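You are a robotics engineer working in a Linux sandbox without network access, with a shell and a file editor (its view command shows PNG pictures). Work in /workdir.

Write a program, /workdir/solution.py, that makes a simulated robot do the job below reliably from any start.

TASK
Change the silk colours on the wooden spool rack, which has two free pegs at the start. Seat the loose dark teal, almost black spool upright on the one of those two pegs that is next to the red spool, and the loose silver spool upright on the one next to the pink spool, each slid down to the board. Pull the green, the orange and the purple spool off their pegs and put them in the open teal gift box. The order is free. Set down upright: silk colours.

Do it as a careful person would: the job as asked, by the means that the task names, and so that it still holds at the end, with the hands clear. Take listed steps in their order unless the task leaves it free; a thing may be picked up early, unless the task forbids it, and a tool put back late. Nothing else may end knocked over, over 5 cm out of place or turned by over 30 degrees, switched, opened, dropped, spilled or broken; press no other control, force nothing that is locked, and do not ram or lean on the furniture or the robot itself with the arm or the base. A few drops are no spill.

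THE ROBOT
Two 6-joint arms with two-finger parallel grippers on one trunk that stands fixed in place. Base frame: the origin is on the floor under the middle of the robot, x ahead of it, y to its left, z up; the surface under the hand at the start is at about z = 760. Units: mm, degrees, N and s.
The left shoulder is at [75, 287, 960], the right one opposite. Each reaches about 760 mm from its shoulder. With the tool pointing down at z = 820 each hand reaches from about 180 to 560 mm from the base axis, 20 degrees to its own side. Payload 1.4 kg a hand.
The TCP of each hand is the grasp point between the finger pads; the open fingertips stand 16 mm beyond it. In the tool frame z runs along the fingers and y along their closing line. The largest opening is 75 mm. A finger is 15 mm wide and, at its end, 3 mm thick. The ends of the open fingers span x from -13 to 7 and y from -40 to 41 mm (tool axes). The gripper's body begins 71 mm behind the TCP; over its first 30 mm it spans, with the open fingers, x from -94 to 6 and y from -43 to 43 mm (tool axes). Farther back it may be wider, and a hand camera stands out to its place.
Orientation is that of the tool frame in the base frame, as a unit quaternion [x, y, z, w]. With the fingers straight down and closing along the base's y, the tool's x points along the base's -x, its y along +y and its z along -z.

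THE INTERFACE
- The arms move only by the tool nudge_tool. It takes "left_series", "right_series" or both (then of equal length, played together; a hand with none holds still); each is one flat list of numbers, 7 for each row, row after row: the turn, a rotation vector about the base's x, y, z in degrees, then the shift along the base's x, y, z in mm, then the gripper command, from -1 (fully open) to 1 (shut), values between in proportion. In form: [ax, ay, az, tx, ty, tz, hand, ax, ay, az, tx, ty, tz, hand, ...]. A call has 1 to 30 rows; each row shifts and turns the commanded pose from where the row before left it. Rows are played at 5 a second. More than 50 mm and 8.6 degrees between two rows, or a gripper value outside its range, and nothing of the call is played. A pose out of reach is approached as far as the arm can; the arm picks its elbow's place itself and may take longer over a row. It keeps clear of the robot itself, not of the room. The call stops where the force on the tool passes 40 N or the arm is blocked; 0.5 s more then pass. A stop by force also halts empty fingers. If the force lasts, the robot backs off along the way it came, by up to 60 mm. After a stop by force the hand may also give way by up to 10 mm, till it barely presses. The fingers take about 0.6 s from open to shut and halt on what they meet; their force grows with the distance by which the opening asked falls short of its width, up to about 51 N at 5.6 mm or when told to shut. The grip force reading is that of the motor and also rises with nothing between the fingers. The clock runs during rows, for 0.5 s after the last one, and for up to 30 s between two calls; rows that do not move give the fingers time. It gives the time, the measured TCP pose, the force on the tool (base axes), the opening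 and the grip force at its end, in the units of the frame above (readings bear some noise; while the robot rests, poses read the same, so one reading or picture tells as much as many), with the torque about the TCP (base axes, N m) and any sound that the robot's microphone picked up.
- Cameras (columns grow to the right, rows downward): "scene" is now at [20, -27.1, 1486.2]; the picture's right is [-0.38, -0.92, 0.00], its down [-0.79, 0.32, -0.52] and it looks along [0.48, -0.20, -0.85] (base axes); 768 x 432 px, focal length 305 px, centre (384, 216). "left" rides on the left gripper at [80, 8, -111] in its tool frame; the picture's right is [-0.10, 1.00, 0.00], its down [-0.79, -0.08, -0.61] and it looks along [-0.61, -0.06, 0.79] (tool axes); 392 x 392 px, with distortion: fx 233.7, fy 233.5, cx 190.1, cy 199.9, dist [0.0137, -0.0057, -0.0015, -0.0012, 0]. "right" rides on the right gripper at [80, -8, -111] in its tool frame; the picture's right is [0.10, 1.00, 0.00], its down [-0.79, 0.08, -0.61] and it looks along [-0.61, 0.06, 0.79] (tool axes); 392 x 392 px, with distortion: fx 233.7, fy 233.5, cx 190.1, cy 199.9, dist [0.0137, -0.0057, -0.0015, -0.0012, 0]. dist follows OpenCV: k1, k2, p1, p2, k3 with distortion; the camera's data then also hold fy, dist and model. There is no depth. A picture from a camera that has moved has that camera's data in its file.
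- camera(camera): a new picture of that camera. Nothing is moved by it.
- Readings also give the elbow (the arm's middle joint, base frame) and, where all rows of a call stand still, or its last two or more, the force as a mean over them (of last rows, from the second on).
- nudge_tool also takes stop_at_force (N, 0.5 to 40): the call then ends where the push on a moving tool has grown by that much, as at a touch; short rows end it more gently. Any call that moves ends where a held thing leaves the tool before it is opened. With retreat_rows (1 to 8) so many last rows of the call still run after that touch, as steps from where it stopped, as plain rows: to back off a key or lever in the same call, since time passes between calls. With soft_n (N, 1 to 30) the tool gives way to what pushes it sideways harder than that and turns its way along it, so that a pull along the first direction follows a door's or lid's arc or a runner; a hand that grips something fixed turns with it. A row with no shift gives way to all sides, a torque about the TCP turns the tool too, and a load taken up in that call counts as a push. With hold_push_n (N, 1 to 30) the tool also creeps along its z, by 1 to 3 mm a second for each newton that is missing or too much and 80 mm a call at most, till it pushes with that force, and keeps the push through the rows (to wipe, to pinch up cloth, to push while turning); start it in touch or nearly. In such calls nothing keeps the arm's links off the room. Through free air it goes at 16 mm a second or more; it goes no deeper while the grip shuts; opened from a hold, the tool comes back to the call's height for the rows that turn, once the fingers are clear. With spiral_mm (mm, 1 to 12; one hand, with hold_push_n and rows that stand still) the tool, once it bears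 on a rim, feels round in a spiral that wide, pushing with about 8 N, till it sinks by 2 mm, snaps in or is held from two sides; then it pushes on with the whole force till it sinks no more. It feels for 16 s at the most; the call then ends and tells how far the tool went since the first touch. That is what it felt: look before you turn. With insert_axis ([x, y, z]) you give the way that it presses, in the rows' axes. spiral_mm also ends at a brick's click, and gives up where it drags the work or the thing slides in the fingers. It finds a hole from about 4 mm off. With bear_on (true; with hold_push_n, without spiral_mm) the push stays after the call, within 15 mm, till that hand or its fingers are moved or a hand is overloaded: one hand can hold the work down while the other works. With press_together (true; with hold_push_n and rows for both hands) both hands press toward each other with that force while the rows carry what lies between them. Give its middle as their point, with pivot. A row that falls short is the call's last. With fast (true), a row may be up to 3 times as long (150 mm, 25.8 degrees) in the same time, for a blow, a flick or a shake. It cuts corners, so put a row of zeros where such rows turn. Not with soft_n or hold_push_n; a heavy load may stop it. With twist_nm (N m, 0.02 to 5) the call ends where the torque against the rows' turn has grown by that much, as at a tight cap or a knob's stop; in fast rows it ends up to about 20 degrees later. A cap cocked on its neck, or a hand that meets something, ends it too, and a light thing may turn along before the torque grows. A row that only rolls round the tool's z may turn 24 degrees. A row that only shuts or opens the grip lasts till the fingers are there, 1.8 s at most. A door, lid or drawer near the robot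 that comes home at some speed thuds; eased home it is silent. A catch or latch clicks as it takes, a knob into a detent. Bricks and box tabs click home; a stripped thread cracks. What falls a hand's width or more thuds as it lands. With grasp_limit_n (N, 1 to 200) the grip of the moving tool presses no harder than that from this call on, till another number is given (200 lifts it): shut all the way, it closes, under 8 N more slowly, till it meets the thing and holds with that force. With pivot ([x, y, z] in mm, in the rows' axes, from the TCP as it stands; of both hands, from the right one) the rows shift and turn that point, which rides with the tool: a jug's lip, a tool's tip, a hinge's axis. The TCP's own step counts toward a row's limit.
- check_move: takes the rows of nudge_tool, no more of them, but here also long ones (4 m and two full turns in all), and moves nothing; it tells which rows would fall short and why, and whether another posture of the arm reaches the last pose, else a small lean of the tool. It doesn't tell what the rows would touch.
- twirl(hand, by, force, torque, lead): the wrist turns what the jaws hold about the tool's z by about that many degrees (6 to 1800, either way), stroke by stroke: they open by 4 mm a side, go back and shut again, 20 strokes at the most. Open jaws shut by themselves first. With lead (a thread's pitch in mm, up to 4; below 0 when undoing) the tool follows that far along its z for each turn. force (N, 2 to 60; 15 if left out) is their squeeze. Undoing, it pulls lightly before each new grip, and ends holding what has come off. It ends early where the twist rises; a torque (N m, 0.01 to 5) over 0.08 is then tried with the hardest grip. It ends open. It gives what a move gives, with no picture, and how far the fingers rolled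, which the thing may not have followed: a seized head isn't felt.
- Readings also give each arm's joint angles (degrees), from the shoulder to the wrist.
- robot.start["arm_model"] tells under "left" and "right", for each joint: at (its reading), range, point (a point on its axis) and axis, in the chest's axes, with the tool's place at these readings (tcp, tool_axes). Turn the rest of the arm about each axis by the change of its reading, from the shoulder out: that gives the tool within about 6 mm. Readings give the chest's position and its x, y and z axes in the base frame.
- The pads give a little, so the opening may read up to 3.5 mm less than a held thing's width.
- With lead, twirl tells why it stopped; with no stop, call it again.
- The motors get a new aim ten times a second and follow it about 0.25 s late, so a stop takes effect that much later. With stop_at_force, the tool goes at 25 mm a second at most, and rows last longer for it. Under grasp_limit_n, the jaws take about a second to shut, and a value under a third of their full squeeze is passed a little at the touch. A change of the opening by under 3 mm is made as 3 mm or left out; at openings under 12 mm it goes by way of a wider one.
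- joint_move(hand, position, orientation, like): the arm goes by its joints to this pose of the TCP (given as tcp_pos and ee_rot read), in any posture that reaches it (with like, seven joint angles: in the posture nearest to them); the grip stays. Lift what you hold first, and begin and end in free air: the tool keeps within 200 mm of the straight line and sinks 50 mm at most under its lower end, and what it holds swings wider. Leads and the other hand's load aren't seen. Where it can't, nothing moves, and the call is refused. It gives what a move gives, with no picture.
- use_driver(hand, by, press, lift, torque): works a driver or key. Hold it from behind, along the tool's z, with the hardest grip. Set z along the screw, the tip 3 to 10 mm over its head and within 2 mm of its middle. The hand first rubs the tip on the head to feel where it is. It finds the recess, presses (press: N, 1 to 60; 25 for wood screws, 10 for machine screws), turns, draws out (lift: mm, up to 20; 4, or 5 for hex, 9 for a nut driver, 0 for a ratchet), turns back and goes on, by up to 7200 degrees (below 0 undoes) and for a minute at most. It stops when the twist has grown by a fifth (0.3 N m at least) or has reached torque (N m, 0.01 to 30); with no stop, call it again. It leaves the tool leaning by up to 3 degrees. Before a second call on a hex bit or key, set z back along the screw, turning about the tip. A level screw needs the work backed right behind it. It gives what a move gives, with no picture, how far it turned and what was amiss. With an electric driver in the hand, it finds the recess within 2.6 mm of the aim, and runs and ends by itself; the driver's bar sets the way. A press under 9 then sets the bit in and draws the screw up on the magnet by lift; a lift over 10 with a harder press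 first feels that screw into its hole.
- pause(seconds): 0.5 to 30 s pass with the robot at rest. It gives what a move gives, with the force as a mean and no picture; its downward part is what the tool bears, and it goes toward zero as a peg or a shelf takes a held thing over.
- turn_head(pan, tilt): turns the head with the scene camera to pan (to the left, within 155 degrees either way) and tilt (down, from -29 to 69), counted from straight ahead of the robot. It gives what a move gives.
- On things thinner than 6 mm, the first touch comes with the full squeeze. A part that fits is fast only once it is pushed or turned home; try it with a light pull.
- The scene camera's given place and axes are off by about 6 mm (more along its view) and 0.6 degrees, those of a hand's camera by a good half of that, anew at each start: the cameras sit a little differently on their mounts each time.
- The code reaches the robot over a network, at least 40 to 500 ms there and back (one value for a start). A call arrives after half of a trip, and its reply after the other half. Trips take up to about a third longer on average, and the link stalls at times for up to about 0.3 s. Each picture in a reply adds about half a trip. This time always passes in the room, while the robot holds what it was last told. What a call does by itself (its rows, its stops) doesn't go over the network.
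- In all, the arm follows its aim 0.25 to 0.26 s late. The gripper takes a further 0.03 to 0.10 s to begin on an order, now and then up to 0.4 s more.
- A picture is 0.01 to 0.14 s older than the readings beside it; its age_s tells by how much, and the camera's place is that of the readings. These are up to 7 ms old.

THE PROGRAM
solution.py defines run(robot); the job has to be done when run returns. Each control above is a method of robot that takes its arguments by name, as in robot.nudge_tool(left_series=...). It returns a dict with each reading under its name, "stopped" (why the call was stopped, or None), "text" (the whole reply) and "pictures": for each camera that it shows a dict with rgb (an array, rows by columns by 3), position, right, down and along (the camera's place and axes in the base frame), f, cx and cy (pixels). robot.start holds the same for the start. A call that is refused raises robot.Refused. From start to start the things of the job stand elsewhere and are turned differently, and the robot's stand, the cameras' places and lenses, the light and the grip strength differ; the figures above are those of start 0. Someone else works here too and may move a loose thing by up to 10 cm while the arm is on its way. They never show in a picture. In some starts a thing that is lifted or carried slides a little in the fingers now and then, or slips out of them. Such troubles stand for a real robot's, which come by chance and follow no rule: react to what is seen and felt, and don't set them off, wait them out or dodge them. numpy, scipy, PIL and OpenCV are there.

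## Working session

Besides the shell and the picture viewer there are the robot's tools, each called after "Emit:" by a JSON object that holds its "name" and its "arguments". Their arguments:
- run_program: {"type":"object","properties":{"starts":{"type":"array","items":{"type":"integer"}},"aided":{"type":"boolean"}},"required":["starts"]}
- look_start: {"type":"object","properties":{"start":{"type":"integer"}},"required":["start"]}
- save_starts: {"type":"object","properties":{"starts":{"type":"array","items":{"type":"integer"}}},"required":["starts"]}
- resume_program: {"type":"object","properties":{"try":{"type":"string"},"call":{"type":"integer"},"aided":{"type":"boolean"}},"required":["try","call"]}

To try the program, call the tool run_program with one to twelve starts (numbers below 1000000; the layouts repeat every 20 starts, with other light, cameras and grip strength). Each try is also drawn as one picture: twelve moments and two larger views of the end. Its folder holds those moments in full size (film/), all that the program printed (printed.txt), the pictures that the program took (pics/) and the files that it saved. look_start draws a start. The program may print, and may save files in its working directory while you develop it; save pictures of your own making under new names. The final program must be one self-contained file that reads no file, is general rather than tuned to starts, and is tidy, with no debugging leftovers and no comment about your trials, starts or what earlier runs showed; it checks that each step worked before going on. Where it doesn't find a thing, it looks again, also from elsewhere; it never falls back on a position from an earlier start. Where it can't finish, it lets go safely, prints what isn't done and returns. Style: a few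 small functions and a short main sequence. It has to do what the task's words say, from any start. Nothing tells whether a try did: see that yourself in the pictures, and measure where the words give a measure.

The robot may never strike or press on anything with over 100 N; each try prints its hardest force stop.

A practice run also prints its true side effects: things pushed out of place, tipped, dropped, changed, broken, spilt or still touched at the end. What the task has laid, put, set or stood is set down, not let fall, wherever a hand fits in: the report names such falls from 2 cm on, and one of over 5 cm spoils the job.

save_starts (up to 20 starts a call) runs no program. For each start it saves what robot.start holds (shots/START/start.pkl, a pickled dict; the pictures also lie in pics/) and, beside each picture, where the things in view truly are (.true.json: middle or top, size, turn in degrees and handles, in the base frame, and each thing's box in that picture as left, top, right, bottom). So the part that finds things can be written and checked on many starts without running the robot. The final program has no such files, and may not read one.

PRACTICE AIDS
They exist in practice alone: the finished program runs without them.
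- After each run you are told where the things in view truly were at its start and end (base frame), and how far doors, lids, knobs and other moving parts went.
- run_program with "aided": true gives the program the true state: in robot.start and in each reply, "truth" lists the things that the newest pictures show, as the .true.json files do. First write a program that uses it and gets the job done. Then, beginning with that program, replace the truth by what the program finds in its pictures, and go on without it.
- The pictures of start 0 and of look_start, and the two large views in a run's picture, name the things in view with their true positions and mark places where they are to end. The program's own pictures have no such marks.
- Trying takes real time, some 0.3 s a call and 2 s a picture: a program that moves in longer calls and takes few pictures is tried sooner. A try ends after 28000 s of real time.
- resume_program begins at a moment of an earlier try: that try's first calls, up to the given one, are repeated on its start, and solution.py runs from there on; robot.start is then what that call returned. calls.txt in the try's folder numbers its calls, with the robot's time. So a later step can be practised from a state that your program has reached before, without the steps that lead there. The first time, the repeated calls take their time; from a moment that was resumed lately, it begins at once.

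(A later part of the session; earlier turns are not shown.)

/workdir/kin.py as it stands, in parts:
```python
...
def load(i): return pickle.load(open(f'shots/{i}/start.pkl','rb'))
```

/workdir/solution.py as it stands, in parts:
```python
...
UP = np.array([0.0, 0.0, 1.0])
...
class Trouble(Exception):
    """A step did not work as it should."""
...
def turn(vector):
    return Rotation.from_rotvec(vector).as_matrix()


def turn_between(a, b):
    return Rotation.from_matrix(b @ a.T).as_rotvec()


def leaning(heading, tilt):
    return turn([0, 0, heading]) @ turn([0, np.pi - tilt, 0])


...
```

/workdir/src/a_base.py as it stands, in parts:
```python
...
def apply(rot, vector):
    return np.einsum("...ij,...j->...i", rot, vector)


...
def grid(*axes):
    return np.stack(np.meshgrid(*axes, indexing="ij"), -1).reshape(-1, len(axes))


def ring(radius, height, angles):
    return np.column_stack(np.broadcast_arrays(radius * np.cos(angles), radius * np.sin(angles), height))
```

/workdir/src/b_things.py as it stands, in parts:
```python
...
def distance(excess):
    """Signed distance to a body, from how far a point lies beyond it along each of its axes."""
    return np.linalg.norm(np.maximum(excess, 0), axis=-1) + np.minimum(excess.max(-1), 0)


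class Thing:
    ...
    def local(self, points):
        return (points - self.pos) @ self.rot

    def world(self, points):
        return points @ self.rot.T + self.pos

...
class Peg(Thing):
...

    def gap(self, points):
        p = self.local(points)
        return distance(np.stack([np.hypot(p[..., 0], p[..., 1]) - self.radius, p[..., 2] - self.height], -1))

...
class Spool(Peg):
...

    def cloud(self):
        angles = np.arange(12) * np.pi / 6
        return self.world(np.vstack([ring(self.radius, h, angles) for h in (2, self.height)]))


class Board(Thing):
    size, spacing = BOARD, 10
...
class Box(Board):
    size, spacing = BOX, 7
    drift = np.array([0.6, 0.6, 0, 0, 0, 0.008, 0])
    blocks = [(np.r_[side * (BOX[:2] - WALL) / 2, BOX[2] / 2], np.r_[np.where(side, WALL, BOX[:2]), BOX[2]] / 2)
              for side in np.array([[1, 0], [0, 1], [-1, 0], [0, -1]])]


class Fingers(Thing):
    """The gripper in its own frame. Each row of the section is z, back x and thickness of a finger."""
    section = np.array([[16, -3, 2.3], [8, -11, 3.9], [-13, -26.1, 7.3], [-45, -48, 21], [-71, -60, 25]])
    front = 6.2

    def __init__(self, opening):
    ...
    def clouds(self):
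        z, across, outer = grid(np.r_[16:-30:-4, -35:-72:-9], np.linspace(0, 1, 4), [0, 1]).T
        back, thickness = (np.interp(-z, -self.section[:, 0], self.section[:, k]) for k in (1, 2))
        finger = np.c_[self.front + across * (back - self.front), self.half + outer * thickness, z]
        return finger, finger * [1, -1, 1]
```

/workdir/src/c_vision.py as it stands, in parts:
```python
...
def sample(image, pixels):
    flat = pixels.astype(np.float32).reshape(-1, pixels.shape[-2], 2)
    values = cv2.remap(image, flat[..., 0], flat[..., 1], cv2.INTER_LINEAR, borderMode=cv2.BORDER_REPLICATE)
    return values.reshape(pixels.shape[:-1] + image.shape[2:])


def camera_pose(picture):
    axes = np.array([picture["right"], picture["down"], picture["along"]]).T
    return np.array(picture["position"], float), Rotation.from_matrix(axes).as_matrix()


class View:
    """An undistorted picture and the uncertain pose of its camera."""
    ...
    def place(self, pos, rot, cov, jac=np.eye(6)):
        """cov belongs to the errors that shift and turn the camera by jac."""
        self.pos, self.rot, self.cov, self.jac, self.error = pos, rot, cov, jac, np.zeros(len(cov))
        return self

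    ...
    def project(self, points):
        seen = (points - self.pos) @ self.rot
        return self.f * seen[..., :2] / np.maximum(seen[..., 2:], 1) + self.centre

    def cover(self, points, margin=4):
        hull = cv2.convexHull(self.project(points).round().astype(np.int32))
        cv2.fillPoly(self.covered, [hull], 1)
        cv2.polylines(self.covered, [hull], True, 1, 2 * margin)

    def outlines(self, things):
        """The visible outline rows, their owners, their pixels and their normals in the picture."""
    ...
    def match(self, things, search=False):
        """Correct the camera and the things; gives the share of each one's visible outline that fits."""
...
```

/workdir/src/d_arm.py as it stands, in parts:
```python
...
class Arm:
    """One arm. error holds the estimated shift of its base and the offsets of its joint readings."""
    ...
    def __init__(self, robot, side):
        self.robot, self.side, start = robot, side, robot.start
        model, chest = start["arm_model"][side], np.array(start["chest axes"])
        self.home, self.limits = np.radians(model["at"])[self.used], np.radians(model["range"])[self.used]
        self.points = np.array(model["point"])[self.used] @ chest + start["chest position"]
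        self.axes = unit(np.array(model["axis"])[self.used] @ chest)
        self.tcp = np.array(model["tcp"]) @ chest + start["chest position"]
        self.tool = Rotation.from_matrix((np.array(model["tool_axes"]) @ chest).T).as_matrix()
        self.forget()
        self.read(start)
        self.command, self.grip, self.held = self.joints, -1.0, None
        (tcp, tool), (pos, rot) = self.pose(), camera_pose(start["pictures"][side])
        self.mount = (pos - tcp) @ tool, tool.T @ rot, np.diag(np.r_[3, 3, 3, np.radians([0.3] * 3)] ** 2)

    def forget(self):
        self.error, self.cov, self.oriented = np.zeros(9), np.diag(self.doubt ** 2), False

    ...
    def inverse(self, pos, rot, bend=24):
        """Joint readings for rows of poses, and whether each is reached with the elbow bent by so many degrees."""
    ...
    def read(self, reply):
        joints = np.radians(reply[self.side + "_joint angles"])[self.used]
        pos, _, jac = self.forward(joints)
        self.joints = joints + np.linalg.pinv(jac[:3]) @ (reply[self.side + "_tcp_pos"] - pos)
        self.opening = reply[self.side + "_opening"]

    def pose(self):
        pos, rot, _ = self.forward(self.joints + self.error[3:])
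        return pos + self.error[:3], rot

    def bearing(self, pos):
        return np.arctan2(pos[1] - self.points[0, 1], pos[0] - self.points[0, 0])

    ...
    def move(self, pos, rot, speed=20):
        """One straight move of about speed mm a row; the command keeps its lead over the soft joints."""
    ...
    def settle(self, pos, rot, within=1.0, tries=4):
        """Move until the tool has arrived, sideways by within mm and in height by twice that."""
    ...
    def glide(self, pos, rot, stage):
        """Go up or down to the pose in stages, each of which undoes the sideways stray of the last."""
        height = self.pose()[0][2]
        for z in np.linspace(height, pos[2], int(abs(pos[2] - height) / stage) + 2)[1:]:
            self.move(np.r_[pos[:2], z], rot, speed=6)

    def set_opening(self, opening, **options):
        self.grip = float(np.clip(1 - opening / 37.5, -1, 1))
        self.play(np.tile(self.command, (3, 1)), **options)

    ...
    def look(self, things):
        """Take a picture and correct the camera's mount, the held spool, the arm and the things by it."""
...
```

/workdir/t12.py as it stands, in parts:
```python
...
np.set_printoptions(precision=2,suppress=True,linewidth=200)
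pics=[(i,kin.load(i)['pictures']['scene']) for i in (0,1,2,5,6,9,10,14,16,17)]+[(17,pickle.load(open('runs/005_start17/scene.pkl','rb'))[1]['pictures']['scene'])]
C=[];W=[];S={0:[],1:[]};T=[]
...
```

```bash
cd /workdir/src; cat > e_survey.py <<'E'


# Finding things with the head camera.

CELL = 3.0
AREA = np.arange(150, 850, CELL), np.arange(-650, 650, CELL)
LIT_WOOD = np.array([200, 184, 133])
COLOURS = {"red": (49, 4, 3), "pink": (60, 15, 28), "green": (6, 32, 4), "orange": (65, 23, 1), "purple": (28, 6, 31),
           "teal": (4, 56, 48), "silver": (36, 33, 28), "wood": (112, 93, 60)}  # in shade, where lit wood is LIT_WOOD


def unlike(rgb, other, brightness=0.5):
    """How much two colours differ; their brightness counts only in part."""
    ratio = np.log(np.add(rgb, 10.0) / np.add(other, 10.0))
    return np.linalg.norm(ratio - (1 - brightness) * ratio.mean(-1, keepdims=True), axis=-1)


def from_above(view, image, height):
    """The image as a map of the level plane at this height."""
    return sample(image, view.project(grid(*AREA, [height])).reshape(len(AREA[0]), -1, 2))


def read_map(values, points):
    return sample(values, (points[..., 1::-1] - [AREA[1][0], AREA[0][0]]) / CELL)


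def peaks(scores, count, apart):
    """The cells of the highest separate peaks of a map, with their places on the table."""
    cells = np.argwhere(scores == cv2.dilate(scores, np.ones((2 * int(apart / CELL) + 1,) * 2)))
    cells = cells[np.argsort(-scores[tuple(cells.T)])[:count]]
    return [((i, j), np.array([AREA[0][i], AREA[1][j], TABLE])) for i, j in cells]


def fit_of(view, thing, search=False):
    try:
        return view.match([thing], search).get(thing, 0)
    except Trouble:
        return 0


def find_block(view, kind, alike):
    """The board or box whose top best fills a rectangle of alike pixels and whose edges show."""
    likeness, maps = from_above(view, np.float32(alike), TABLE + kind.size[2]), []
    offsets, yaws = grid(*[np.arange(-65, 66) * CELL] * 2, [0]), np.radians(np.arange(0, 180, 4))
    for yaw in yaws:
        beyond = (np.abs(offsets @ turn(yaw * UP)) - kind.size / 2).max(1).reshape(131, 131)
        inside, around = beyond < 0, (beyond > 3) & (beyond < 24)
        maps.append(cv2.filter2D(likeness, -1, inside / inside.sum() - around / around.sum()))
    scores, best = np.max(maps, 0), np.argmax(maps, 0)
    blocks = {kind(pos, turn(yaws[best[cell]] * UP), [6, 6, 0, 0, 0, 0.06, 0]): scores[cell]
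              for cell, pos in peaks(scores, 4, 30)}
    scores = {block: score * fit_of(view, block, search=True) for block, score in blocks.items()}
    if max(scores.values()) < 0.35:
        raise Trouble(f"the {kind.__name__.lower()} is not to be seen")
    return max(scores, key=scores.get)


def align(block, old, ways):
    """Of the ways in which a symmetric block looks the same, take the one nearest to its old turn."""
    block.rot = max(block.rot @ turn(np.outer(np.arange(ways), 2 * np.pi / ways * UP)), key=lambda r: (r * old.rot).sum())


def thread_colour(view, spool):
    eye = spool.local(view.pos)
    angles = np.arctan2(eye[1], eye[0]) + np.linspace(-0.5, 0.5, 5)
    points = spool.world(np.vstack([ring(12, height, angles) for height in range(20, 42, 3)]))
    return np.median(sample(view.rgb, view.project(points)), 0)


def find_spool(view, name, near):
    """The spool of this colour that stands on the table within 350 mm of near, or None."""
    alike = np.float32(np.exp(-(unlike(view.rgb, COLOURS[name]) / 0.35) ** 2) * (view.covered == 0))
    likeness = sum(from_above(view, alike, TABLE + height) for height in (10, 20, 30))
    likeness *= np.hypot(AREA[0][:, None] - near[0], AREA[1] - near[1]) < 350
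    scores = {}
    for _, pos in peaks(cv2.GaussianBlur(likeness, (0, 0), 2) - cv2.GaussianBlur(likeness, (0, 0), 6), 8, 12):
        spool = Spool(pos, doubt=[5, 5, 0, 0, 0, 0, 0.7])
        scores[spool] = fit_of(view, spool, search=True) - 0.7 * unlike(thread_colour(view, spool), COLOURS[name])
    return max(scores, key=scores.get) if max(scores.values()) > 0.35 else None


def free_table(view, board, box):
    """A map of how far the bare table top reaches around each place; the box counts as bare."""
    top = cv2.GaussianBlur(from_above(view, view.rgb, TABLE), (0, 0), 1.5)
    usual = np.median(read_map(top, board.world(ring(1, 0, np.arange(60) / 9.5) * BOARD * 0.8)), 0)
    view.covered[:] = 0
    view.cover(box.cloud(), 2)
    bare = (unlike(top, usual, 0) < 0.3) | (from_above(view, view.covered, TABLE) > 0)
    return CELL * cv2.distanceTransform(np.uint8(bare), cv2.DIST_L2, 5)
E
python3 - <<'E'
s=open('b_things.py').read()
s=s.replace('''    def gap(self, points):
        points = self.local(points)
        return np.min([dist''','''    def cloud(self):
        return self.world(grid(*[np.linspace(-0.5, 0.5, 9)] * 2, [0, 1]) * self.size)

    def gap(self, points):
        points = self.local(points)
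        return np.min([dist''')
open('b_things.py','w').write(s)
E
cat > f_plan.py <<'E'


# Choosing how to hold things. A grasp is the pose of the spool in the tool frame.

TILTS = np.radians(np.arange(5, 62, 4))
TURNS = np.radians(np.arange(-60, 61, 12))
GRASP_POINT, GRASP_DEPTH = np.array([0, 0, 6.0]), 10.0  # a point of the spool's axis, and how far below its top
TAKE_PLAY, RELEASE_PLAY, PINCH_OPENING = 16, 7, 26
AMPLE, UNREACHABLE = 10.0, -99.0


def grasp_at(tilt, radius):
    rot = leaning(0, tilt).T
    grasp = Spool(GRASP_POINT - (SPOOL_HEIGHT - GRASP_DEPTH) * rot[:, 2], rot)
    grasp.radius = radius
    return grasp


def tool_pose(grasp, foot, heading):
    """Where the tool has to be for the grasped spool to stand upright on foot."""
    rot = turn(np.multiply.outer(heading, UP)) @ grasp.rot.T
    return foot - rot @ grasp.pos, rot


def room(arm, pos, rot, cloud, things):
    """For rows of tool poses, how far the cloud stays from the things if the arm can come down to them."""
    result = np.full(len(pos), UNREACHABLE)
    able = arm.inverse(pos, rot, bend=36)[1]
    if able.any():
        able[able] = arm.inverse(np.c_[pos[able, :2], np.full(able.sum(), TRAVEL)], rot[able], bend=36)[1]
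    points = pos[able, None] + cloud @ rot[able].mT
    low, gaps = points[..., 2] < TABLE + BOX[2] + AMPLE, np.full(points.shape[:2], AMPLE)
    if low.any():
        middle = pos[able].mean(0)
        near = [t for t in things if t.gap(middle) < 200 + np.abs(pos[able] - middle).max()]
        gaps[low] = np.min([t.gap(points[low]) for t in near] + [gaps[low]], 0)
    result[able] = gaps.min(1, initial=AMPLE)
    return result


def rate_spots(arm, grasp, feet, play, things):
    """Headings, and the room that the hand has with each (rows) at each foot (columns)."""
    headings = arm.bearing(feet.mean(0)) + TURNS
    pos, rot = tool_pose(grasp, np.tile(feet, (len(TURNS), 1)), np.repeat(headings, len(feet)))
    cloud = np.vstack([arm.cloud(2 * grasp.radius + play), grasp.cloud()[12:]])
    rooms = room(arm, pos, rot, cloud, things).reshape(len(TURNS), -1)
    return headings, np.minimum(rooms, AMPLE - 2 * np.abs(TURNS)[:, None])


def best_spot(arm, grasp, feet, play, things):
    """The room, the foot and the heading of the best of these places."""
    headings, rooms = rate_spots(arm, grasp, feet, play, things)
    h, k = np.unravel_index(rooms.argmax(), rooms.shape)
    return rooms[h, k], feet[k], headings[h]


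def best_spot_in(box, arm, grasp, things, more):
    """Like best_spot inside the box, but leaving the most room for so many more spools (two at most)."""
    cells = grid(*[np.arange(-6, 7)] * 2)
    feet = box.world(np.c_[5 * cells, np.full(len(cells), FLOOR)])
    headings, rooms = rate_spots(arm, grasp, feet, RELEASE_PLAY, things)
    alone = rooms.max(0)
    outlook = alone
    if more and alone.max() > UNREACHABLE:
        apart = 5 * grid(*[np.arange(-12, 13)] * 2, [0]) @ box.rot.T
        cloud = np.vstack([*Fingers(2 * grasp.radius + RELEASE_PLAY).clouds(), grasp.cloud()[12:]])
        index = (cells[None] - cells[:, None] + 12) @ [25, 1]
        beside = [Spool(np.zeros(3)).gap(apart[:, None] + pos + cloud @ rot.T).min(1)[index]
                  for pos, rot in zip(*tool_pose(grasp, np.zeros(3), headings))]
        second = np.float32(np.minimum(beside, rooms[:, None]))  # heading, earlier foot, later foot
        pairs = second.max(0)
        if more > 1:
            pairs = np.minimum(pairs, [np.minimum(second[:, [k]], second).max((0, 2)) for k in range(len(feet))])
        outlook = np.minimum(alone, pairs.max(1))
    k = (outlook + 0.05 * alone).argmax()
    return outlook[k], feet[k], headings[rooms[:, k].argmax()]


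def best_pinch(box, arm, shift, things):
    """The room and the tool pose, in the box's frame, to hold a wall with before and after the shift."""
    options = []
    for tilt in TILTS:
        way, side, along = grid(np.arange(4) * np.pi / 2, [-1, 1], np.arange(-25, 20, 6)).T
        rot = leaning(way, tilt)
        pos = apply(turn(np.outer(way, UP)), np.c_[along, side * (BOX[1] - WALL) / 2, 0 * way + BOX[2] - 7]) - rot @ GRASP_POINT
        here = room(arm, box.world(pos), box.rot @ rot, arm.cloud(PINCH_OPENING), things)
        others = [t for t in things if np.linalg.norm(t.pos - box.pos) > BOX[0] / 2]
        there = room(arm, box.world(pos) + shift, box.rot @ rot, arm.cloud(PINCH_OPENING), others)
        rooms = np.minimum(here, there) - 3 * tilt - 0.02 * np.abs(along)
        options.append((rooms.max(), pos[rooms.argmax()], rot[rooms.argmax()]))
    return max(options, key=lambda option: option[0])
E
cat > g_task.py <<'E'


# The job.

SEATS = {"teal": "red", "silver": "pink"}  # each loose spool and the neighbour of its peg
GIFTS = ("green", "orange", "purple")
HEAD_POSES = [(0, 56), (18, 52), (-18, 60)]
SEEN = 0.5  # share of an outline that must fit


class Bench:
    """The arms and all that is known about the things in front of them."""

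    def __init__(self, robot):
        self.robot, self.arms = robot, [Arm(robot, "left"), Arm(robot, "right")]
        self.board = self.box = self.box_home = self.bare = None
        self.pegs, self.spools, self.site_of, self.boxed = [], {}, {}, []

    def things(self, but=None):
        return [t for t in (self.board, self.box, *self.pegs, *self.spools.values()) if t is not but]

    def seated(self, name):
        return name in self.spools and np.linalg.norm(self.spools[name].pos - self.pegs[self.site_of[name]].pos) < 7

    def undone(self):
        return [name for name in SEATS if not self.seated(name)] + [name for name in GIFTS if name not in self.boxed]

    # Looking

    def survey(self):
        """Find everything anew with the head camera, from other head poses if need be."""
        for arm in self.arms:
            arm.park()
        for pan, tilt in HEAD_POSES:
            self.robot.turn_head(pan=pan, tilt=tilt)
            picture = self.robot.camera(camera="scene")["pictures"]["scene"]
            view = View(picture).place(*camera_pose(picture), np.zeros((6, 6)))
            try:
                self.survey_rack(view)
                self.survey_table(view)
            except Trouble as trouble:
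                print("Looking again, since", trouble)
                continue
            if all(name in self.spools or self.holder(name) for name in (*SEATS, *GIFTS)):
                return
        if self.bare is None:
            raise Trouble("the rack and the box were not found")

    def holder(self, name):
        return next((arm for arm in self.arms if arm.held and arm.held_name == name), None)

    def survey_rack(self, view):
        hue, saturation, value = cv2.split(cv2.cvtColor(view.rgb / 255, cv2.COLOR_RGB2HSV))
        board = find_block(view, Board, (np.abs(hue - 37) < 15) & (np.abs(saturation - 0.5) < 0.25) & (value > 0.3))
        align(board, self.board or board, 2)
        if not self.board or np.abs(board.cloud() - self.board.cloud()).max() > 8:
            self.board, self.pegs = Board(board.pos, board.rot), [Peg(pos) for pos in board.world(SITES)]
            for arm in self.arms:
                arm.forget()
        spools = [Spool(peg.pos, doubt=[1.8, 1.8, 0, 0, 0, 0, 1]) for peg in self.pegs]
        view.place(view.pos, view.rot, np.diag([6, 6, 8, 0.01, 0.01, 0.01]) ** 2)
        fits = view.match([self.board] + spools)
        view.cov[:] = 0
        view.rgb *= np.float32(LIT_WOOD / np.percentile(sample(view.rgb, view.project(self.board.cloud()[1::2])), 75, axis=0))
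        colours = np.array([thread_colour(view, spool) for spool in spools])
        emptiness = np.array([0.7 - fits.get(s, 0) for s in spools]) + 0.6 - unlike(colours, COLOURS["wood"], 1).clip(0, 1)
        self.site_of = self.site_of or name_sites(colours, emptiness)
        names = {site: name for name, site in self.site_of.items()}
        self.spools = {name: self.spools[name] for name in self.boxed}
        self.spools.update({names.get(k, k): spool for k, spool in enumerate(spools) if emptiness[k] < 0})

    def survey_table(self, view):
        box = find_block(view, Box, cv2.cvtColor(view.rgb / 255, cv2.COLOR_RGB2HSV)[..., 1] < 0.3)
        align(box, self.box or box, 4)
        box.cov = np.diag([3, 3, 0, 0, 0, 0.03, 0]) ** 2
        for name in self.boxed:
            self.spools[name].pos = box.world(self.box.local(self.spools[name].pos))
        self.box, self.box_home = box, self.box_home
        view.cover(self.board.cloud(), 1)
        view.cover(box.cloud(), 1)
        for name in (*SEATS, *GIFTS):
            if name not in self.spools and not self.holder(name) and (spool := find_spool(view, name, self.board.pos)):
                spool.cov = np.diag([3, 3, 0, 0, 0, 0, 1]) ** 2.0
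                self.spools[name] = spool
        self.bare = free_table(view, self.board, box)

    def check(self, arm, target):
        """Look with the hand camera and make sure that the target is where it is thought to be."""
        fits = arm.look(self.things())
        if np.median(list(fits.values())) < SEEN:
            arm.forget()
            raise Trouble("the hand camera shows something else than expected")
        if fits.get(target, 1) < SEEN:
            raise Trouble(f"the {type(target).__name__.lower()} is not where it was")
        return target in fits

    def call_in(self, arm):
        """Park the other arm, and let this one take its bearings from the rack if it has none."""
        for other in self.arms:
            if other is not arm:
                other.park()
        if not arm.oriented:
            heading = arm.bearing(self.board.pos)
            reach = min(np.linalg.norm(self.board.pos[:2] - arm.points[0, :2]) - 105, 540)
            arm.move(np.r_[arm.points[0, :2], 0] + ring(reach, 950, heading)[0], leaning(heading, np.radians(30)))
            self.check(arm, self.board)

    # Handling

    def approach(self, arm, aim, target, heights):
        """Come down on the pose aim(), which follows the estimates, lining up at each of these heights above it."""
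        pos, rot = aim()
        arm.rise()
        arm.settle(np.r_[pos[:2], TRAVEL], rot, within=4)
        for height in heights:
            for _ in range(3):
                self.check(arm, target)
                pos, rot = aim()
                miss = np.linalg.norm((pos - arm.pose()[0])[:2])
                arm.settle(np.r_[pos[:2], arm.pose()[0][2]], rot)
                if miss < 2.5:
                    break
            arm.glide(pos + height * UP, rot, 14)
            short = -arm.settle(pos + height * UP, rot, within=1 if height else 1.5, tries=3 if height else 2)[2]
            if short > 10:
                raise Trouble("the hand's way down is blocked")

    def take(self, arm, name, tilt, heading):
        spool = self.spools[name]
        self.call_in(arm)
        arm.set_opening(2 * spool.radius + TAKE_PLAY)
        self.approach(arm, lambda: tool_pose(grasp_at(tilt, 0), spool.pos, heading), spool, (50, 25, 0))
        self.check(arm, spool)
        arm.set_opening(0, grasp_limit_n=GRIP)
        if abs(arm.opening + 1.5 - 2 * spool.radius) > 5:
            raise Trouble(f"the fingers missed the {name} spool")
        pos, rot = arm.pose()
        held = Spool((spool.pos - pos) @ rot * [1, 0, 1], rot.T @ turn(heading * UP))
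        held.radius, arm.held, arm.held_name = spool.radius, held, name
        del self.spools[name]
        arm.glide(pos + 55 * UP, rot, 8)
        arm.rise()

    def put(self, arm, base, foot, heading):
        """Stand the held spool on foot, which belongs to base: a peg, the box or, for the table, the board."""
        name, spot = arm.held_name, base.local(foot)
        heights = {Peg: (72, 54, 25, 0), Box: (80, 45, 18, 0), Board: (40, 12, 0)}[type(base)]
        self.approach(arm, lambda: tool_pose(arm.held, base.world(spot) - UP, heading), base, heights)
        pos, rot = arm.pose()
        spool = Spool(np.r_[(pos + rot @ arm.held.pos)[:2], foot[2]], doubt=[2, 2, 0, 0, 0, 0, 0.2])
        spool.radius, arm.held, self.spools[name] = arm.held.radius, None, spool
        arm.set_opening(2 * spool.radius + RELEASE_PLAY)
        arm.glide(pos + 30 * UP, rot, 8)
        arm.rise()
        if base is self.box:
            self.boxed.append(name)
        self.check(arm, spool)

    def spot_for(self, name, arm, grasp, things):
        """Room, foot and heading for the spool at its goal."""
        if name in SEATS:
            peg = self.pegs[self.site_of[name]]
            return best_spot(arm, grasp, peg.pos[None], RELEASE_PLAY + 6, [t for t in things if t is not peg])
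        return best_spot_in(self.box, arm, grasp, things, len(GIFTS) - len(self.boxed) - 1)

    def table_spots(self):
        """Free places near the rack at which a spool can change hands."""
        feet = self.board.world(grid(np.arange(-150, 151, 30), [-130, -110, 110, 130], [0]))
        return feet[(read_map(self.bare, feet) > 30) & (np.min([t.gap(feet + 10 * UP) for t in self.things()], 0) > 45)]

    def carry(self, name):
        """Take the spool to its goal, or to a place on the table from where it can be taken there."""
        if name not in self.spools:
            raise Trouble(f"the {name} spool is not to be seen")
        spool, things = self.spools[name], self.things(self.spools[name])
        things = [t for t in things if np.linalg.norm(t.pos - spool.pos) > 9]
        grasps = {(arm, tilt): grasp_at(tilt, spool.radius) for arm in self.arms for tilt in TILTS}
        puts = {way: self.spot_for(name, way[0], grasp, things)[0] - 3 * abs(way[1] - 0.25) for way, grasp in grasps.items()}
        if name in GIFTS and max(puts.values()) < TIGHT and self.box_home is None:
            return self.fetch_box()
        takes = {way: best_spot(way[0], grasp, spool.pos[None], TAKE_PLAY, things) for way, grasp in grasps.items()}
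        way = max(grasps, key=lambda w: min(takes[w][0] - 4, puts[w]) + 0.1 * puts[w])
        if min(takes[way][0] - 4, puts[way]) > min(TIGHT, max(puts.values()) - 1):
            self.take(way[0], name, way[1], takes[way][2])
            self.put(way[0], self.box if name in GIFTS else self.pegs[self.site_of[name]],
                     *self.spot_for(name, way[0], way[0].held, self.things())[1:])
            return
        onward = max(puts, key=puts.get)
        feet = self.table_spots()
        feet = feet[rate_spots(onward[0], grasps[onward], feet, TAKE_PLAY, things)[1].max(0) > 8]
        if not len(feet) or puts[onward] < -8:
            raise Trouble(f"there is no way to bring the {name} spool to its place")
        rests = {way: best_spot(way[0], grasp, feet, TAKE_PLAY, things) for way, grasp in grasps.items()}
        way = max(grasps, key=lambda w: min(takes[w][0], rests[w][0]) - 3 * abs(w[1] - 0.25))
        if min(takes[way][0], rests[way][0]) < 0:
            raise Trouble(f"the {name} spool is out of reach")
        self.take(way[0], name, way[1], takes[way][2])
        self.put(way[0], self.board, *rests[way][1:])

    def fetch_box(self):
        """Slide the box, by as little as will do, to where an arm can stand spools in it."""
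        arm = min(self.arms, key=lambda a: np.linalg.norm(a.points[0] - self.box.pos))
        shifts = grid(*[np.arange(-140, 141, 10)] * 2, [0])
        shifts = shifts[np.linalg.norm((self.box.pos + shifts - arm.points[0])[:, :2], axis=1) < EASY_REACH]
        others = [t for t in self.things(self.box) if np.linalg.norm(t.pos - self.box.pos) > BOX[0] / 2]
        for shift in sorted(shifts, key=np.linalg.norm):
            swept = np.vstack([self.box.cloud() + share * shift for share in (0.3, 0.6, 1)])
            if min(t.gap(swept).min() for t in others) > 12 and read_map(self.bare, swept).min() > 0:
                self.box_home = self.box.pos
                return self.slide_box(arm, shift)
        raise Trouble("the box is out of reach and cannot be drawn nearer")

    def slide_box(self, arm, shift):
        space, grip, facing = best_pinch(self.box, arm, shift, self.things())
        if space < -3:
            raise Trouble("the box cannot be held")
        self.call_in(arm)
        arm.set_opening(PINCH_OPENING)
        self.approach(arm, lambda: (self.box.world(grip), self.box.rot @ facing), self.box, (45, 22, 0))
        arm.set_opening(0, grasp_limit_n=GRIP)
        pos, rot = arm.pose()
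        for share in np.linspace(0, 1, int(np.linalg.norm(shift) / 20) + 2)[1:]:
            arm.move(pos + share * shift + 2 * UP, rot, speed=4)
        arm.settle(pos + shift, rot, within=1.5, tries=2)
        moved = (arm.pose()[0] - pos) * [1, 1, 0]
        for thing in [self.box] + [self.spools[name] for name in self.boxed]:
            thing.pos, thing.cov = thing.pos + moved, thing.cov + 25 * np.diag(thing.drift ** 2)
        arm.set_opening(PINCH_OPENING - 8)
        arm.glide(pos + shift + 30 * UP, rot, 8)
        arm.rise()
        self.check(arm, self.box)


def name_sites(colours, emptiness):
    """The sites of the spools that the task names, and the free sites that the loose ones go to."""
    names, free = [*SEATS.values(), *GIFTS], np.flatnonzero(emptiness > 0)
    cost = np.array([unlike(colours, COLOURS[name]) for name in names])
    rows, sites = linear_sum_assignment(cost)
    if len(free) != len(SEATS) or cost[rows, sites].max() > 0.6:
        raise Trouble("the spools on the rack are not clear")
    site_of = dict(zip(names, sites))
    apart = [np.linalg.norm(SITES[free] - SITES[site_of[neighbour]], axis=1) for neighbour in SEATS.values()]
    return site_of | dict(zip(SEATS, free[linear_sum_assignment(apart)[1]]))


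GRIP, TIGHT, EASY_REACH = 25, -1.5, 620


def run(robot):
    bench = Bench(robot)
    bench.survey()
    for _ in range(14):
        if not bench.undone():
            break
        bench.carry(bench.undone()[0])
    if bench.box_home is not None and np.linalg.norm(bench.box_home - bench.box.pos) > 25:
        bench.slide_box(bench.arms[0], bench.box_home - bench.box.pos)
    bench.survey()
    print("Not done:", bench.undone())
E
python3 - <<'E'
s=open('d_arm.py').read()
s=s.replace('''    def set_opening(self''','''    def rise(self):
        pos, rot = self.pose()
        for _ in range(3):
            if self.pose()[0][2] < TRAVEL - 8:
                self.move(np.r_[pos[:2], TRAVEL], rot, speed=12)

    def park(self):
        """Go out to the side, clear of the other arm and of the head camera's view."""
        side = np.sign(self.points[0, 1])
        pos = np.array([200, 430 * side, 1000])
        if np.linalg.norm(self.pose()[0] - pos) > 40:
            self.rise()
            self.move(pos, leaning(side * np.pi / 4, 0), speed=30)

    def set_opening(self''')
s=s.replace("self.command, self.grip, self.held = self.joints, -1.0, None","self.command, self.grip, self.held, self.held_name = self.joints, -1.0, None, None")
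open('d_arm.py','w').write(s)
E
cat > z_debug.py <<'E'


# ---- debug wrapper
import pickle, traceback, time
np.set_printoptions(precision=1, suppress=True, linewidth=220)
_OUT = open('out.txt', 'w'); _LOG = []; _S = dict(n=0, clock=0, truth=None, bench=None, seen={})
def _log(*a): print(f"[{_S['n']}]", *a, file=_OUT, flush=True)
class _Robot:
    def __init__(s, r): s.r, s.start, s.Refused = r, r.start, r.Refused
    def __getattr__(s, name):
        def call(**kw):
            rep = getattr(s.r, name)(**kw); _S['n'] += 1
            if 'clock' in rep: _S['clock'] = rep['clock']; _S['rep'] = rep
            if name == 'camera':
                _S['pic'] = rep['pictures'][kw['camera']]; _S['truth'] = rep.get('truth')
                if kw['camera'] == 'scene': pickle.dump(_S['pic'], open(f"scene{_S['n']}.pkl", 'wb'))
                for t in rep.get('truth') or []:
                    if 'silk' in t['name'] or t['name'] in ('gift box', 'spool rack'): _S['seen'].setdefault(t['name'], set())
            extra = [l for l in rep['text'].split('\n') if not l.startswith(('left_', 'right_', 'clock', 'chest', 'head'))] if name == 'nudge_tool' else []
            if rep.get('stopped') or extra: _log('  REPLY', rep.get('stopped'), extra)
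            return rep
        return call
def _wrap(cls, name, before=None, after=None):
    f = getattr(cls, name)
    def g(self, *a, **k):
        c = before(self, *a, **k) if before else None
        r = f(self, *a, **k)
        if after: after(self, r, c, *a, **k)
        return r
    setattr(cls, name, g)
def _nm(t):
    b = _S['bench']
    for n, s in b.spools.items():
        if s is t: return str(n)[:3]
    return 'HELD' if any(a.held is t for a in b.arms) else type(t).__name__[:3]
_match = View.match
def _m(self, things, search=False):
    r = _match(self, things, search); _S['view'] = self
    try: _S.setdefault('dots', []).append(self.outlines(things)[2])
    except Trouble: pass
    return r
View.match = _m
def _look0(arm, things):
    _S['dots'] = []
    return arm.pose()[0], pickle.dumps(({k: v for k, v in vars(arm).items() if k != 'robot'}, things)) if False else None
def _look1(arm, fits, c, things):
    v = _S['view']; im = cv2.resize(v.rgb[..., ::-1].astype(np.uint8), None, fx=2, fy=2, interpolation=cv2.INTER_CUBIC)
    for d in _S['dots']:
        for u in d: cv2.circle(im, tuple(((u + .5) * 2 - .5).round().astype(int).tolist()), 1, (0, 255, 255), -1)
    cv2.imwrite(f"look{_S['n']:03d}.jpg", im[::-1, ::-1])
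    h = f"held {arm.held.pos} {np.degrees(np.arctan2(-arm.held.rot[0,2],-arm.held.rot[2,2])):.1f} op {arm.opening}" if arm.held else ''
    _log('  look', arm.side[0], arm.pose()[0], 'd', arm.pose()[0] - c[0], ' '.join(f"{_nm(t)}{int(f*9.99)}" for t, f in fits.items()), h)
_wrap(Arm, 'look', _look0, _look1)
_wrap(Arm, 'set_opening', None, lambda a, r, c, o, **k: _log('  opening', round(o, 1), '->', a.opening, 'force', _S['rep'][a.side + '_grasp_force'], a.pose()[0]))
_wrap(Arm, 'move', None, lambda a, r, c, p, rot, **k: print(f"[{_S['n']}]", a.side[0], p, a.pose()[0] - p, round(np.degrees(np.linalg.norm(turn_between(a.pose()[1], rot))), 1), np.array(_S['rep'][a.side + '_contact_force']), a.opening, file=_MOV, flush=True))
_MOV = open('moves.txt', 'w')
_wrap(Bench, '__init__', None, lambda b, r, c, *a: _S.update(bench=b))
_wrap(Bench, 'survey', None, lambda b, r, c: _log('SURVEY board', b.board.pos, 'box', b.box.pos, {n: s.pos[:2].round().tolist() for n, s in b.spools.items() if n in (*SEATS, *GIFTS)}, len(b.spools), {k: int(v) for k, v in b.site_of.items()}))
_wrap(Bench, 'take', lambda b, arm, name, tilt, heading: _log('TAKE', arm.side, name, round(np.degrees(tilt)), round(np.degrees(heading)), b.spools[name].pos, 't', _S['clock']))
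_wrap(Bench, 'put', lambda b, arm, base, foot, heading: _log('PUT', type(base).__name__, foot, base.local(foot), round(np.degrees(heading)), 't', _S['clock']))
_wrap(Bench, 'slide_box', lambda b, arm, shift: _log('SLIDE', shift))
_wrap(Bench, 'spot_for', None, lambda b, r, c, name, arm, grasp, things: grasp is arm.held and _log('  room', round(float(r[0]), 1)))
_run = run
def run(robot):
    t = time.process_time()
    try: _run(_Robot(robot))
    except Exception:
        _log(traceback.format_exc()); print('CRASH', traceback.format_exc()[-200:])
    _log('END clock', _S['clock'], 'cpu', time.process_time() - t)
E
cd ..; cat > build.sh <<'E'
#!/bin/bash
cd /workdir; cat src/[a-g]_*.py > final.py
if [ "$1" = final ]; then cp final.py solution.py; else cat final.py src/z_debug.py > solution.py; fi
python3 -m py_compile solution.py && wc -l final.py
E
chmod +x build.sh; ./build.sh; cat > t13.py <<'E'
import pickle,time
exec(open('final.py').read())
np.set_printoptions(precision=1,suppress=True,linewidth=200)
st,r=pickle.load(open('runs/005_start17/scene.pkl','rb'))
class Rb:
    start=st
    def camera(s,camera): return r
    def turn_head(s,**k): pass
Arm.park=lambda s:None
b=Bench(Rb()); t=time.time(); b.survey(); print(time.time()-t,b.site_of,{k:s.pos for k,s in b.spools.items()},b.box.pos)
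cv2.imwrite('v/a.png',np.uint8(np.clip(b.bare*5,0,255))[::-1,::-1])
def take(s,arm,name,tilt,heading):
    print('take',arm.side,name,np.degrees([tilt,heading]),round(time.time()-t)); arm.held=grasp_at(tilt,13); arm.held_name=name; del s.spools[name]
def put(s,arm,base,foot,heading):
    print('put',base.local(foot),np.degrees(heading),s.spot_for(arm.held_name,arm,arm.held,s.things())[0]); s.spools[arm.held_name]=Spool(foot); arm.held=None
    if base is s.box: s.boxed.append(arm.held_name)
Bench.take=take; Bench.put=put
while b.undone(): b.carry(b.undone()[0])
E
python3 t13.py
```

```text
898 final.py
2.1347920894622803 {'red': np.int64(11), 'pink': np.int64(7), 'green': np.int64(5), 'orange': np.int64(4), 'purple': np.int64(3), 'teal': np.int64(10), 'silver': np.int64(8)} {0: array([ 450.6, -226.2,  774. ]), 1: array([ 483. , -192.7,  774. ]), 2: array([ 518.9, -156.8,  774. ]), 'purple': array([ 554. , -123.4,  774. ]), 'orange': array([584.6, -90.1, 774. ]), 'green': array([622.5, -54.8, 774. ]), 6: array([ 406.7, -180.6,  774. ]), 'pink': array([ 441. , -151.1,  774. ]), 9: array([510.9, -79.8, 774. ]), 'red': array([577.6, -11.9, 774. ]), 'teal': array([529.1,  56.9, 760. ]), 'silver': array([356.1, -31. , 760. ])} [664.3 158.  760. ]
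take right teal [33.  37.3] 4
put [0. 0. 0.] 27.80241342996417 10.0
take right silver [13.  42.3] 5
put [0. 0. 0.] 24.172380375455926 10.0
take left green [ 53.  -32.2] 16
put [ 15. -25.   3.] -13.221299056111873 2.150857448577881
take left orange [ 49.  -48.6] 30
put [-20. -10.   3.] -49.221299056111874 2.4812941551208496
take left purple [ 49.  -40.6] 43
put [15.  5.  3.] -25.22129905611187 2.481294157884342
```

```bash
cd /workdir; python3 - <<'E'
s=open('src/f_plan.py').read()
old=s[s.index("    alone = rooms.max(0)"):s.index("        second = np.float32")]
new='''    cloud = np.vstack([*Fingers(2 * grasp.radius + RELEASE_PLAY).clouds(), grasp.cloud()[12:]])
    clouds = [pos + cloud @ rot.T for pos, rot in zip(*tool_pose(grasp, np.zeros(3), headings))]
    clouds = [points[points[:, 2] < BOX[2] + AMPLE] for points in clouds]
    rooms = np.minimum(rooms, [box.gap_inside(feet[:, None] + points).min(1) for points in clouds])
    alone = outlook = rooms.max(0)
    if more and alone.max() > UNREACHABLE:
        apart = 5 * grid(*[np.arange(-12, 13)] * 2, [0]) @ box.rot.T
        index = (cells[None] - cells[:, None] + 12) @ [25, 1]
        beside = [Spool(np.zeros(3)).gap(apart[:, None] + points).min(1)[index] for points in clouds]
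'''
s=s.replace(old,new); open('src/f_plan.py','w').write(s)
s=open('src/b_things.py').read()
s=s.replace('''[0, -1]])]

''','''[0, -1]])]

    def gap_inside(self, points):
        """Like gap, for points that may not pass beyond the walls."""
        p = self.local(points)
        return distance(np.stack([BOX[0] / 2 - WALL - np.abs(p[..., :2]).max(-1), p[..., 2] - BOX[2]], -1))

''')
open('src/b_things.py','w').write(s)
E
./build.sh; python3 t13.py | tail -6
```

```text
904 final.py
take left green [ 53.  -32.2] 17
put [ 15. -25.   3.] -13.221299056111873 2.1392109394073486
take left orange [ 49.  -48.6] 32
put [-20. -10.   3.] -49.221299056111874 2.4812941551208496
take left purple [ 49.  -40.6] 45
put [15.  5.  3.] -25.22129905611187 2.481294157884342
```

View /workdir/v/a.png

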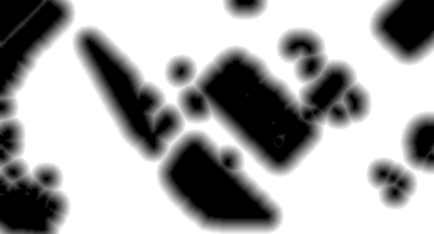

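Emit:
{"name": "run_program", "arguments": {"starts": [0], "aided": true}}

```text
start 0: the program ran to its end; ended at 66 s after 40 calls; force stops 0; side effects: spare teal is still touched; picture: runs/006_start0/film.png
truly, at the start (base frame, mm): spare silk spool middle [424.0, -12.0, 788.0], turned -22.0 degrees; second front peg top [494.0, -84.0, 774.0], turned -135.0 degrees; spare silk spool middle [330.0, -61.0, 788.0], turned 162.0 degrees; fourth front peg top [426.0, -152.0, 774.0], turned -135.0 degrees; silk thread spool middle [505.0, -162.0, 802.0], turned -119.0 degrees; gift box middle [623.0, 47.0, 796.0], turned -36.0 degrees; silk thread spool middle [573.0, -94.0, 802.0], turned 147.0 degrees; silk thread spool middle [535.0, -129.0, 802.0], turned -166.0 degrees; silk thread spool middle [358.0, -218.0, 802.0], turned 100.0 degrees; silk thread spool middle [392.0, -189.0, 802.0], turned 53.0 degrees; silk thread spool middle [402.0, -264.0, 802.0], turned 22.0 degrees; silk thread spool middle [435.0, -231.0, 802.0], turned -25.0 degrees; silk thread spool middle [462.0, -118.0, 802.0], turned -41.0 degrees; silk thread spool middle [470.0, -194.0, 802.0], turned -72.0 degrees; glue cap middle [437.0, -297.0, 779.0], turned 49.0 degrees; spool rack middle [465.0, -157.0, 791.0], turned -135.0 degrees
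truly, at the end (base frame, mm): spare silk spool middle [423.0, -13.0, 894.0], turned -22.0 degrees; second front peg top [494.0, -84.0, 774.0], turned -135.0 degrees; spare silk spool middle [330.0, -61.0, 788.0], turned 162.0 degrees; fourth front peg top [426.0, -152.0, 774.0], turned -135.0 degrees; silk thread spool middle [505.0, -162.0, 802.0], turned -119.0 degrees; gift box middle [623.0, 47.0, 796.0], turned -36.0 degrees; silk thread spool middle [573.0, -94.0, 802.0], turned 147.0 degrees; silk thread spool middle [535.0, -129.0, 802.0], turned -166.0 degrees; silk thread spool middle [462.0, -118.0, 802.0], turned -41.0 degrees; silk thread spool middle [529.0, -52.0, 802.0], turned -135.0 degrees; spool rack middle [465.0, -157.0, 791.0], turned -135.0 degrees; silk thread spool middle [392.0, -189.0, 802.0], turned 53.0 degrees; silk thread spool middle [470.0, -194.0, 802.0], turned -72.0 degrees; silk thread spool middle [358.0, -218.0, 802.0], turned 100.0 degrees; silk thread spool middle [435.0, -231.0, 802.0], turned -25.0 degrees; silk thread spool middle [402.0, -264.0, 802.0], turned 22.0 degrees
CRASH , in g
    r = f(self, *a, **k)
  File "solution.py", line 401, in move
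    raise Trouble(f"a place is out of the {self.side} arm's reach")
<run_path>.Trouble: a place is out of the right arm's reach
```

```bash
cd /workdir/runs/006_start0; cat out.txt | cut -c1-260; cat moves.txt; ls
```

```text
[1]   REPLY None ["left joints allow a turn about the tool's z of: [130.0, -120.0]"]
[2]   REPLY None ["right joints allow a turn about the tool's z of: [120.0, -130.0]"]
[4] SURVEY board [ 465.4 -151.2  760. ] box [621.7  54.5 760. ] {'purple': [504.0, -156.0], 'orange': [534.0, -122.0], 'green': [572.0, -88.0], 'teal': [422.0, -8.0], 'silver': [329.0, -57.0]} 12 {'red': 11, 'pink': 7, 'green': 5, 'orange': 4, 'purple': 3, 'te
[4] TAKE right teal 13 39 [421.9  -7.6 760. ] t 8.9
[5]   REPLY None ["right joints allow a turn about the tool's z of: [120.0, -120.0]"]
[6]   look r [ 365.2 -181.3  962.7] d [-2.5  8.2 12.5] Boa9 Box8 Peg7 08 17 29 pur7 ora7 gre9 66 pin9 99 red8 tea9 sil8 
[7]   REPLY None ["right joints allow a turn about the tool's z of: [120.0, -120.0]"]
[7]   opening 39.7 -> 40.0 force 0.1 [ 365.3 -180.4  962.6]
[8]   REPLY None ["right joints allow a turn about the tool's z of: [120.0, -120.0]"]
[9]   look r [424.4  -7.6 909. ] d [ 1.7 -0.6 -6.6] Boa9 Box8 Peg9 ora9 gre9 99 red8 tea9 
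[10]   REPLY None ["right joints allow a turn about the tool's z of: [120.0, -120.0]"]
[11]   REPLY None ["right joints allow a turn about the tool's z of: [120.0, -120.0]"]
[12]   REPLY None ["right joints allow a turn about the tool's z of: [120.0, -120.0]"]
[13]   REPLY None ["right joints allow a turn about the tool's z of: [120.0, -120.0]"]
[14]   look r [419.5  -6.1 907.1] d [-0.6  0.4  0.2] Boa9 Box9 Peg9 ora9 gre9 99 red9 tea9 
[15]   REPLY None ["right joints allow a turn about the tool's z of: [120.0, -120.0]"]
[16]   REPLY None ["right joints allow a turn about the tool's z of: [120.0, -120.0]"]
[17]   REPLY None ["right joints allow a turn about the tool's z of: [120.0, -120.0]"]
[18]   REPLY None ["right joints allow a turn about the tool's z of: [120.0, -120.0]"]
[19]   REPLY None ["right joints allow a turn about the tool's z of: [120.0, -120.0]"]
[20]   REPLY None ["right joints allow a turn about the tool's z of: [120.0, -120.0]"]
[21]   REPLY None ["right joints allow a turn about the tool's z of: [120.0, -120.0]"]
[22]   REPLY None ["right joints allow a turn about the tool's z of: [120.0, -120.0]"]
[23]   look r [420.1  -5.6 862.2] d [-1.2  0.6 -0.8] Boa7 Box7 Peg9 gre9 99 red9 tea9 
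[24]   REPLY None ["right joints allow a turn about the tool's z of: [120.0, -120.0]"]
[25]   REPLY None ["right joints allow a turn about the tool's z of: [120.0, -120.0]"]
[26]   REPLY None ["right joints allow a turn about the tool's z of: [120.0, -120.0]"]
[27]   look r [420.   -6.5 836.3] d [-0.2  0.5 -0.1] Boa6 Box8 Peg8 gre9 99 red8 tea9 
[28]   REPLY None ["right joints allow a turn about the tool's z of: [120.0, -120.0]"]
[29]   REPLY None ["right joints allow a turn about the tool's z of: [120.0, -120.0]"]
[30]   REPLY None ["right joints allow a turn about the tool's z of: [120.0, -120.0]"]
[31]   look r [421.8  -7.5 813.7] d [ 0.5 -0.5 -0.8] Boa5 Box8 Peg9 gre9 99 red9 tea9 
[32]   REPLY None ["right joints allow a turn about the tool's z of: [120.0, -120.0]"]
[32]   opening 0 -> 26.3 force 22.0 [420.4  -8.8 808.7]
[33]   REPLY None ["right joints allow a turn about the tool's z of: [120.0, -120.0]"]
[34]   REPLY None ["right joints allow a turn about the tool's z of: [120.0, -120.0]"]
[35]   REPLY None ["right joints allow a turn about the tool's z of: [120.0, -120.0]"]
[36]   REPLY None ["right joints allow a turn about the tool's z of: [120.0, -120.0]"]
[37]   REPLY None ["right joints allow a turn about the tool's z of: [120.0, -120.0]"]
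[38]   REPLY None ["right joints allow a turn about the tool's z of: [120.0, -120.0]"]
[39]   REPLY None ["right joints allow a turn about the tool's z of: [120.0, -120.0]"]
[40]   REPLY None ["right joints allow a turn about the tool's z of: [120.0, -120.0]"]
[40]   room -99.0
[40] PUT Peg [493.9 -78.1 774. ] [0. 0. 0.] -33 t 66.4
[40] Traceback (most recent call last):
  File "solution.py", line 970, in run
    try: _run(_Robot(robot))
         ~~~~^^^^^^^^^^^^^^^
  File "solution.py", line 900, in run
    bench.carry(bench.undone()[0])
    ~~~~~~~~~~~^^^^^^^^^^^^^^^^^^^
  File "solution.py", line 830, in carry
    self.put(way[0], self.box if name in GIFTS else self.pegs[self.site_of[name]],
    ~~~~~~~~^^^^^^^^^^^^^^^^^^^^^^^^^^^^^^^^^^^^^^^^^^^^^^^^^^^^^^^^^^^^^^^^^^^^^^
             *self.spot_for(name, way[0], way[0].held, self.things())[1:])
             ^^^^^^^^^^^^^^^^^^^^^^^^^^^^^^^^^^^^^^^^^^^^^^^^^^^^^^^^^^^^^
  File "solution.py", line 931, in g
    r = f(self, *a, **k)
  File "solution.py", line 793, in put
    self.approach(arm, lambda: tool_pose(arm.held, base.world(spot) - UP, heading), base, heights)
    ~~~~~~~~~~~~~^^^^^^^^^^^^^^^^^^^^^^^^^^^^^^^^^^^^^^^^^^^^^^^^^^^^^^^^^^^^^^^^^^^^^^^^^^^^^^^^^
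  File "solution.py", line 759, in approach
    arm.settle(np.r_[pos[:2], TRAVEL], rot, within=4)
    ~~~~~~~~~~^^^^^^^^^^^^^^^^^^^^^^^^^^^^^^^^^^^^^^^
  File "solution.py", line 410, in settle
    self.move(pos, rot)
    ~~~~~~~~~^^^^^^^^^^
  File "solution.py", line 931, in g
    r = f(self, *a, **k)
  File "solution.py", line 401, in move
    raise Trouble(f"a place is out of the {self.side} arm's reach")
<run_path>.Trouble: a place is out of the right arm's reach

[40] END clock 66.4 cpu 4.307288924
[1] l [ 200.  430. 1000.] [-0.5 -1.7  0.1] 0.3 [-4.  -2.5 -3.3] 75.1
[2] r [ 200. -430. 1000.] [-2.4  2.4  0.2] 0.5 [-1.5  2.8 -2.5] 75.1
[5] r [ 366.9 -187.4  950. ] [ 0.8 -2.1  0.2] 0.6 [-0.7 -1.2 -0.8] 75.1
[8] r [421.2  -6.3 915. ] [ 1.5 -0.8  0.6] 0.5 [-4.2 -3.3 -0.6] 40.0
[10] r [420.9  -6.7 909. ] [ 1.3  0.5 -0.4] 0.4 [1.8 2.5 1.4] 40.0
[11] r [420.9  -6.7 909. ] [-1.1  0.8 -0.3] 0.3 [7.8 5.5 1.5] 40.0
[12] r [420.9  -6.7 909. ] [-0.4  0.5 -2.2] 0.2 [3.1 1.3 0.8] 40.0
[13] r [420.9  -6.7 909. ] [-0.8  0.2 -2.2] 0.4 [-0.9 -1.7 -1.3] 40.0
[15] r [420.8  -6.8 907.1] [-0.3  0.2  0. ] 0.4 [ 1.3  1.1 -0.1] 40.0
[16] r [420.8  -6.8 896. ] [0.7 1.  0.7] 0.3 [3.1 1.9 0.3] 40.0
[17] r [420.8  -6.8 885. ] [-0.9 -0.1  0.1] 0.1 [3.6 2.6 0.2] 40.0
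[18] r [420.8  -6.8 873.9] [0.5 0.6 3.8] 0.7 [2.2 2.  0.2] 40.0
[19] r [420.8  -6.8 862.8] [1.3 0.3 6.2] 0.7 [-0.8  0.5  1.3] 40.0
[20] r [420.8  -6.8 862.8] [-0.8 -1.1 -1.8] 0.2 [ 0.  -0.9  1.2] 40.0
[21] r [420.8  -6.8 862.8] [-1.  -0.6 -2.4] 0.4 [-4.8 -5.2 -1.1] 40.0
[22] r [420.8  -6.8 862.8] [0.5 0.5 0.2] 0.3 [-5.  -3.6  0.3] 40.0
[24] r [420.9  -6.8 862.2] [ 0.1  0.6 -1.8] 0.2 [-0.1 -0.6  1. ] 40.0
[25] r [420.9  -6.8 849.2] [0.7 0.7 4. ] 0.4 [-0.9  0.8  1.7] 40.0
[26] r [420.9  -6.8 837.8] [-0.7 -0.1 -1.4] 0.2 [-2.6 -3.   0.3] 40.0
[28] r [421.   -6.9 836.3] [ 0.  -0.3 -0.3] 0.2 [-2.2 -1.8  0.4] 40.0
[29] r [421.   -6.9 824.5] [1.  0.2 2.6] 0.3 [-1.9 -0.9  1.1] 40.0
[30] r [421.   -6.9 812.8] [ 0.3 -0.1  1.7] 0.4 [-0.6  0.   1.3] 40.0
[33] r [420.4  -8.8 816.5] [-1.5 -0.9 -5.7] 0.5 [-3.  -3.  -1.3] 26.3
[34] r [420.4  -8.8 824.4] [-1.4 -1.2 -6.7] 0.9 [ 0.4  0.2 -2.2] 26.3
[35] r [420.4  -8.8 832.2] [-0.5 -0.6 -1.3] 0.0 [-0.4  0.3 -2.8] 26.3
[36] r [420.4  -8.8 840.1] [ 0.3  0.  -0.2] 0.0 [ 0.3  0.7 -2.5] 26.3
[37] r [420.4  -8.8 847.9] [ 0.5 -0.2  0.8] 0.1 [ 0.6  1.5 -1.7] 26.3
[38] r [420.4  -8.8 855.8] [ 0.6 -0.2  0.3] 0.2 [ 0.3  0.1 -3.3] 26.3
[39] r [420.4  -8.8 863.7] [-0.1  0.  -0.1] 0.2 [ 1.6  2.  -2. ] 26.3
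[40] r [420.3  -8.8 915. ] [-0.1 -0.8 -0.3] 0.2 [ 0.3 -0.4 -1.7] 26.3
calls.txt
film
film.png
look006.jpg
look009.jpg
look014.jpg
look023.jpg
look027.jpg
look031.jpg
moves.txt
out.txt
pics
printed.txt
scene4.pkl
solution.py
```

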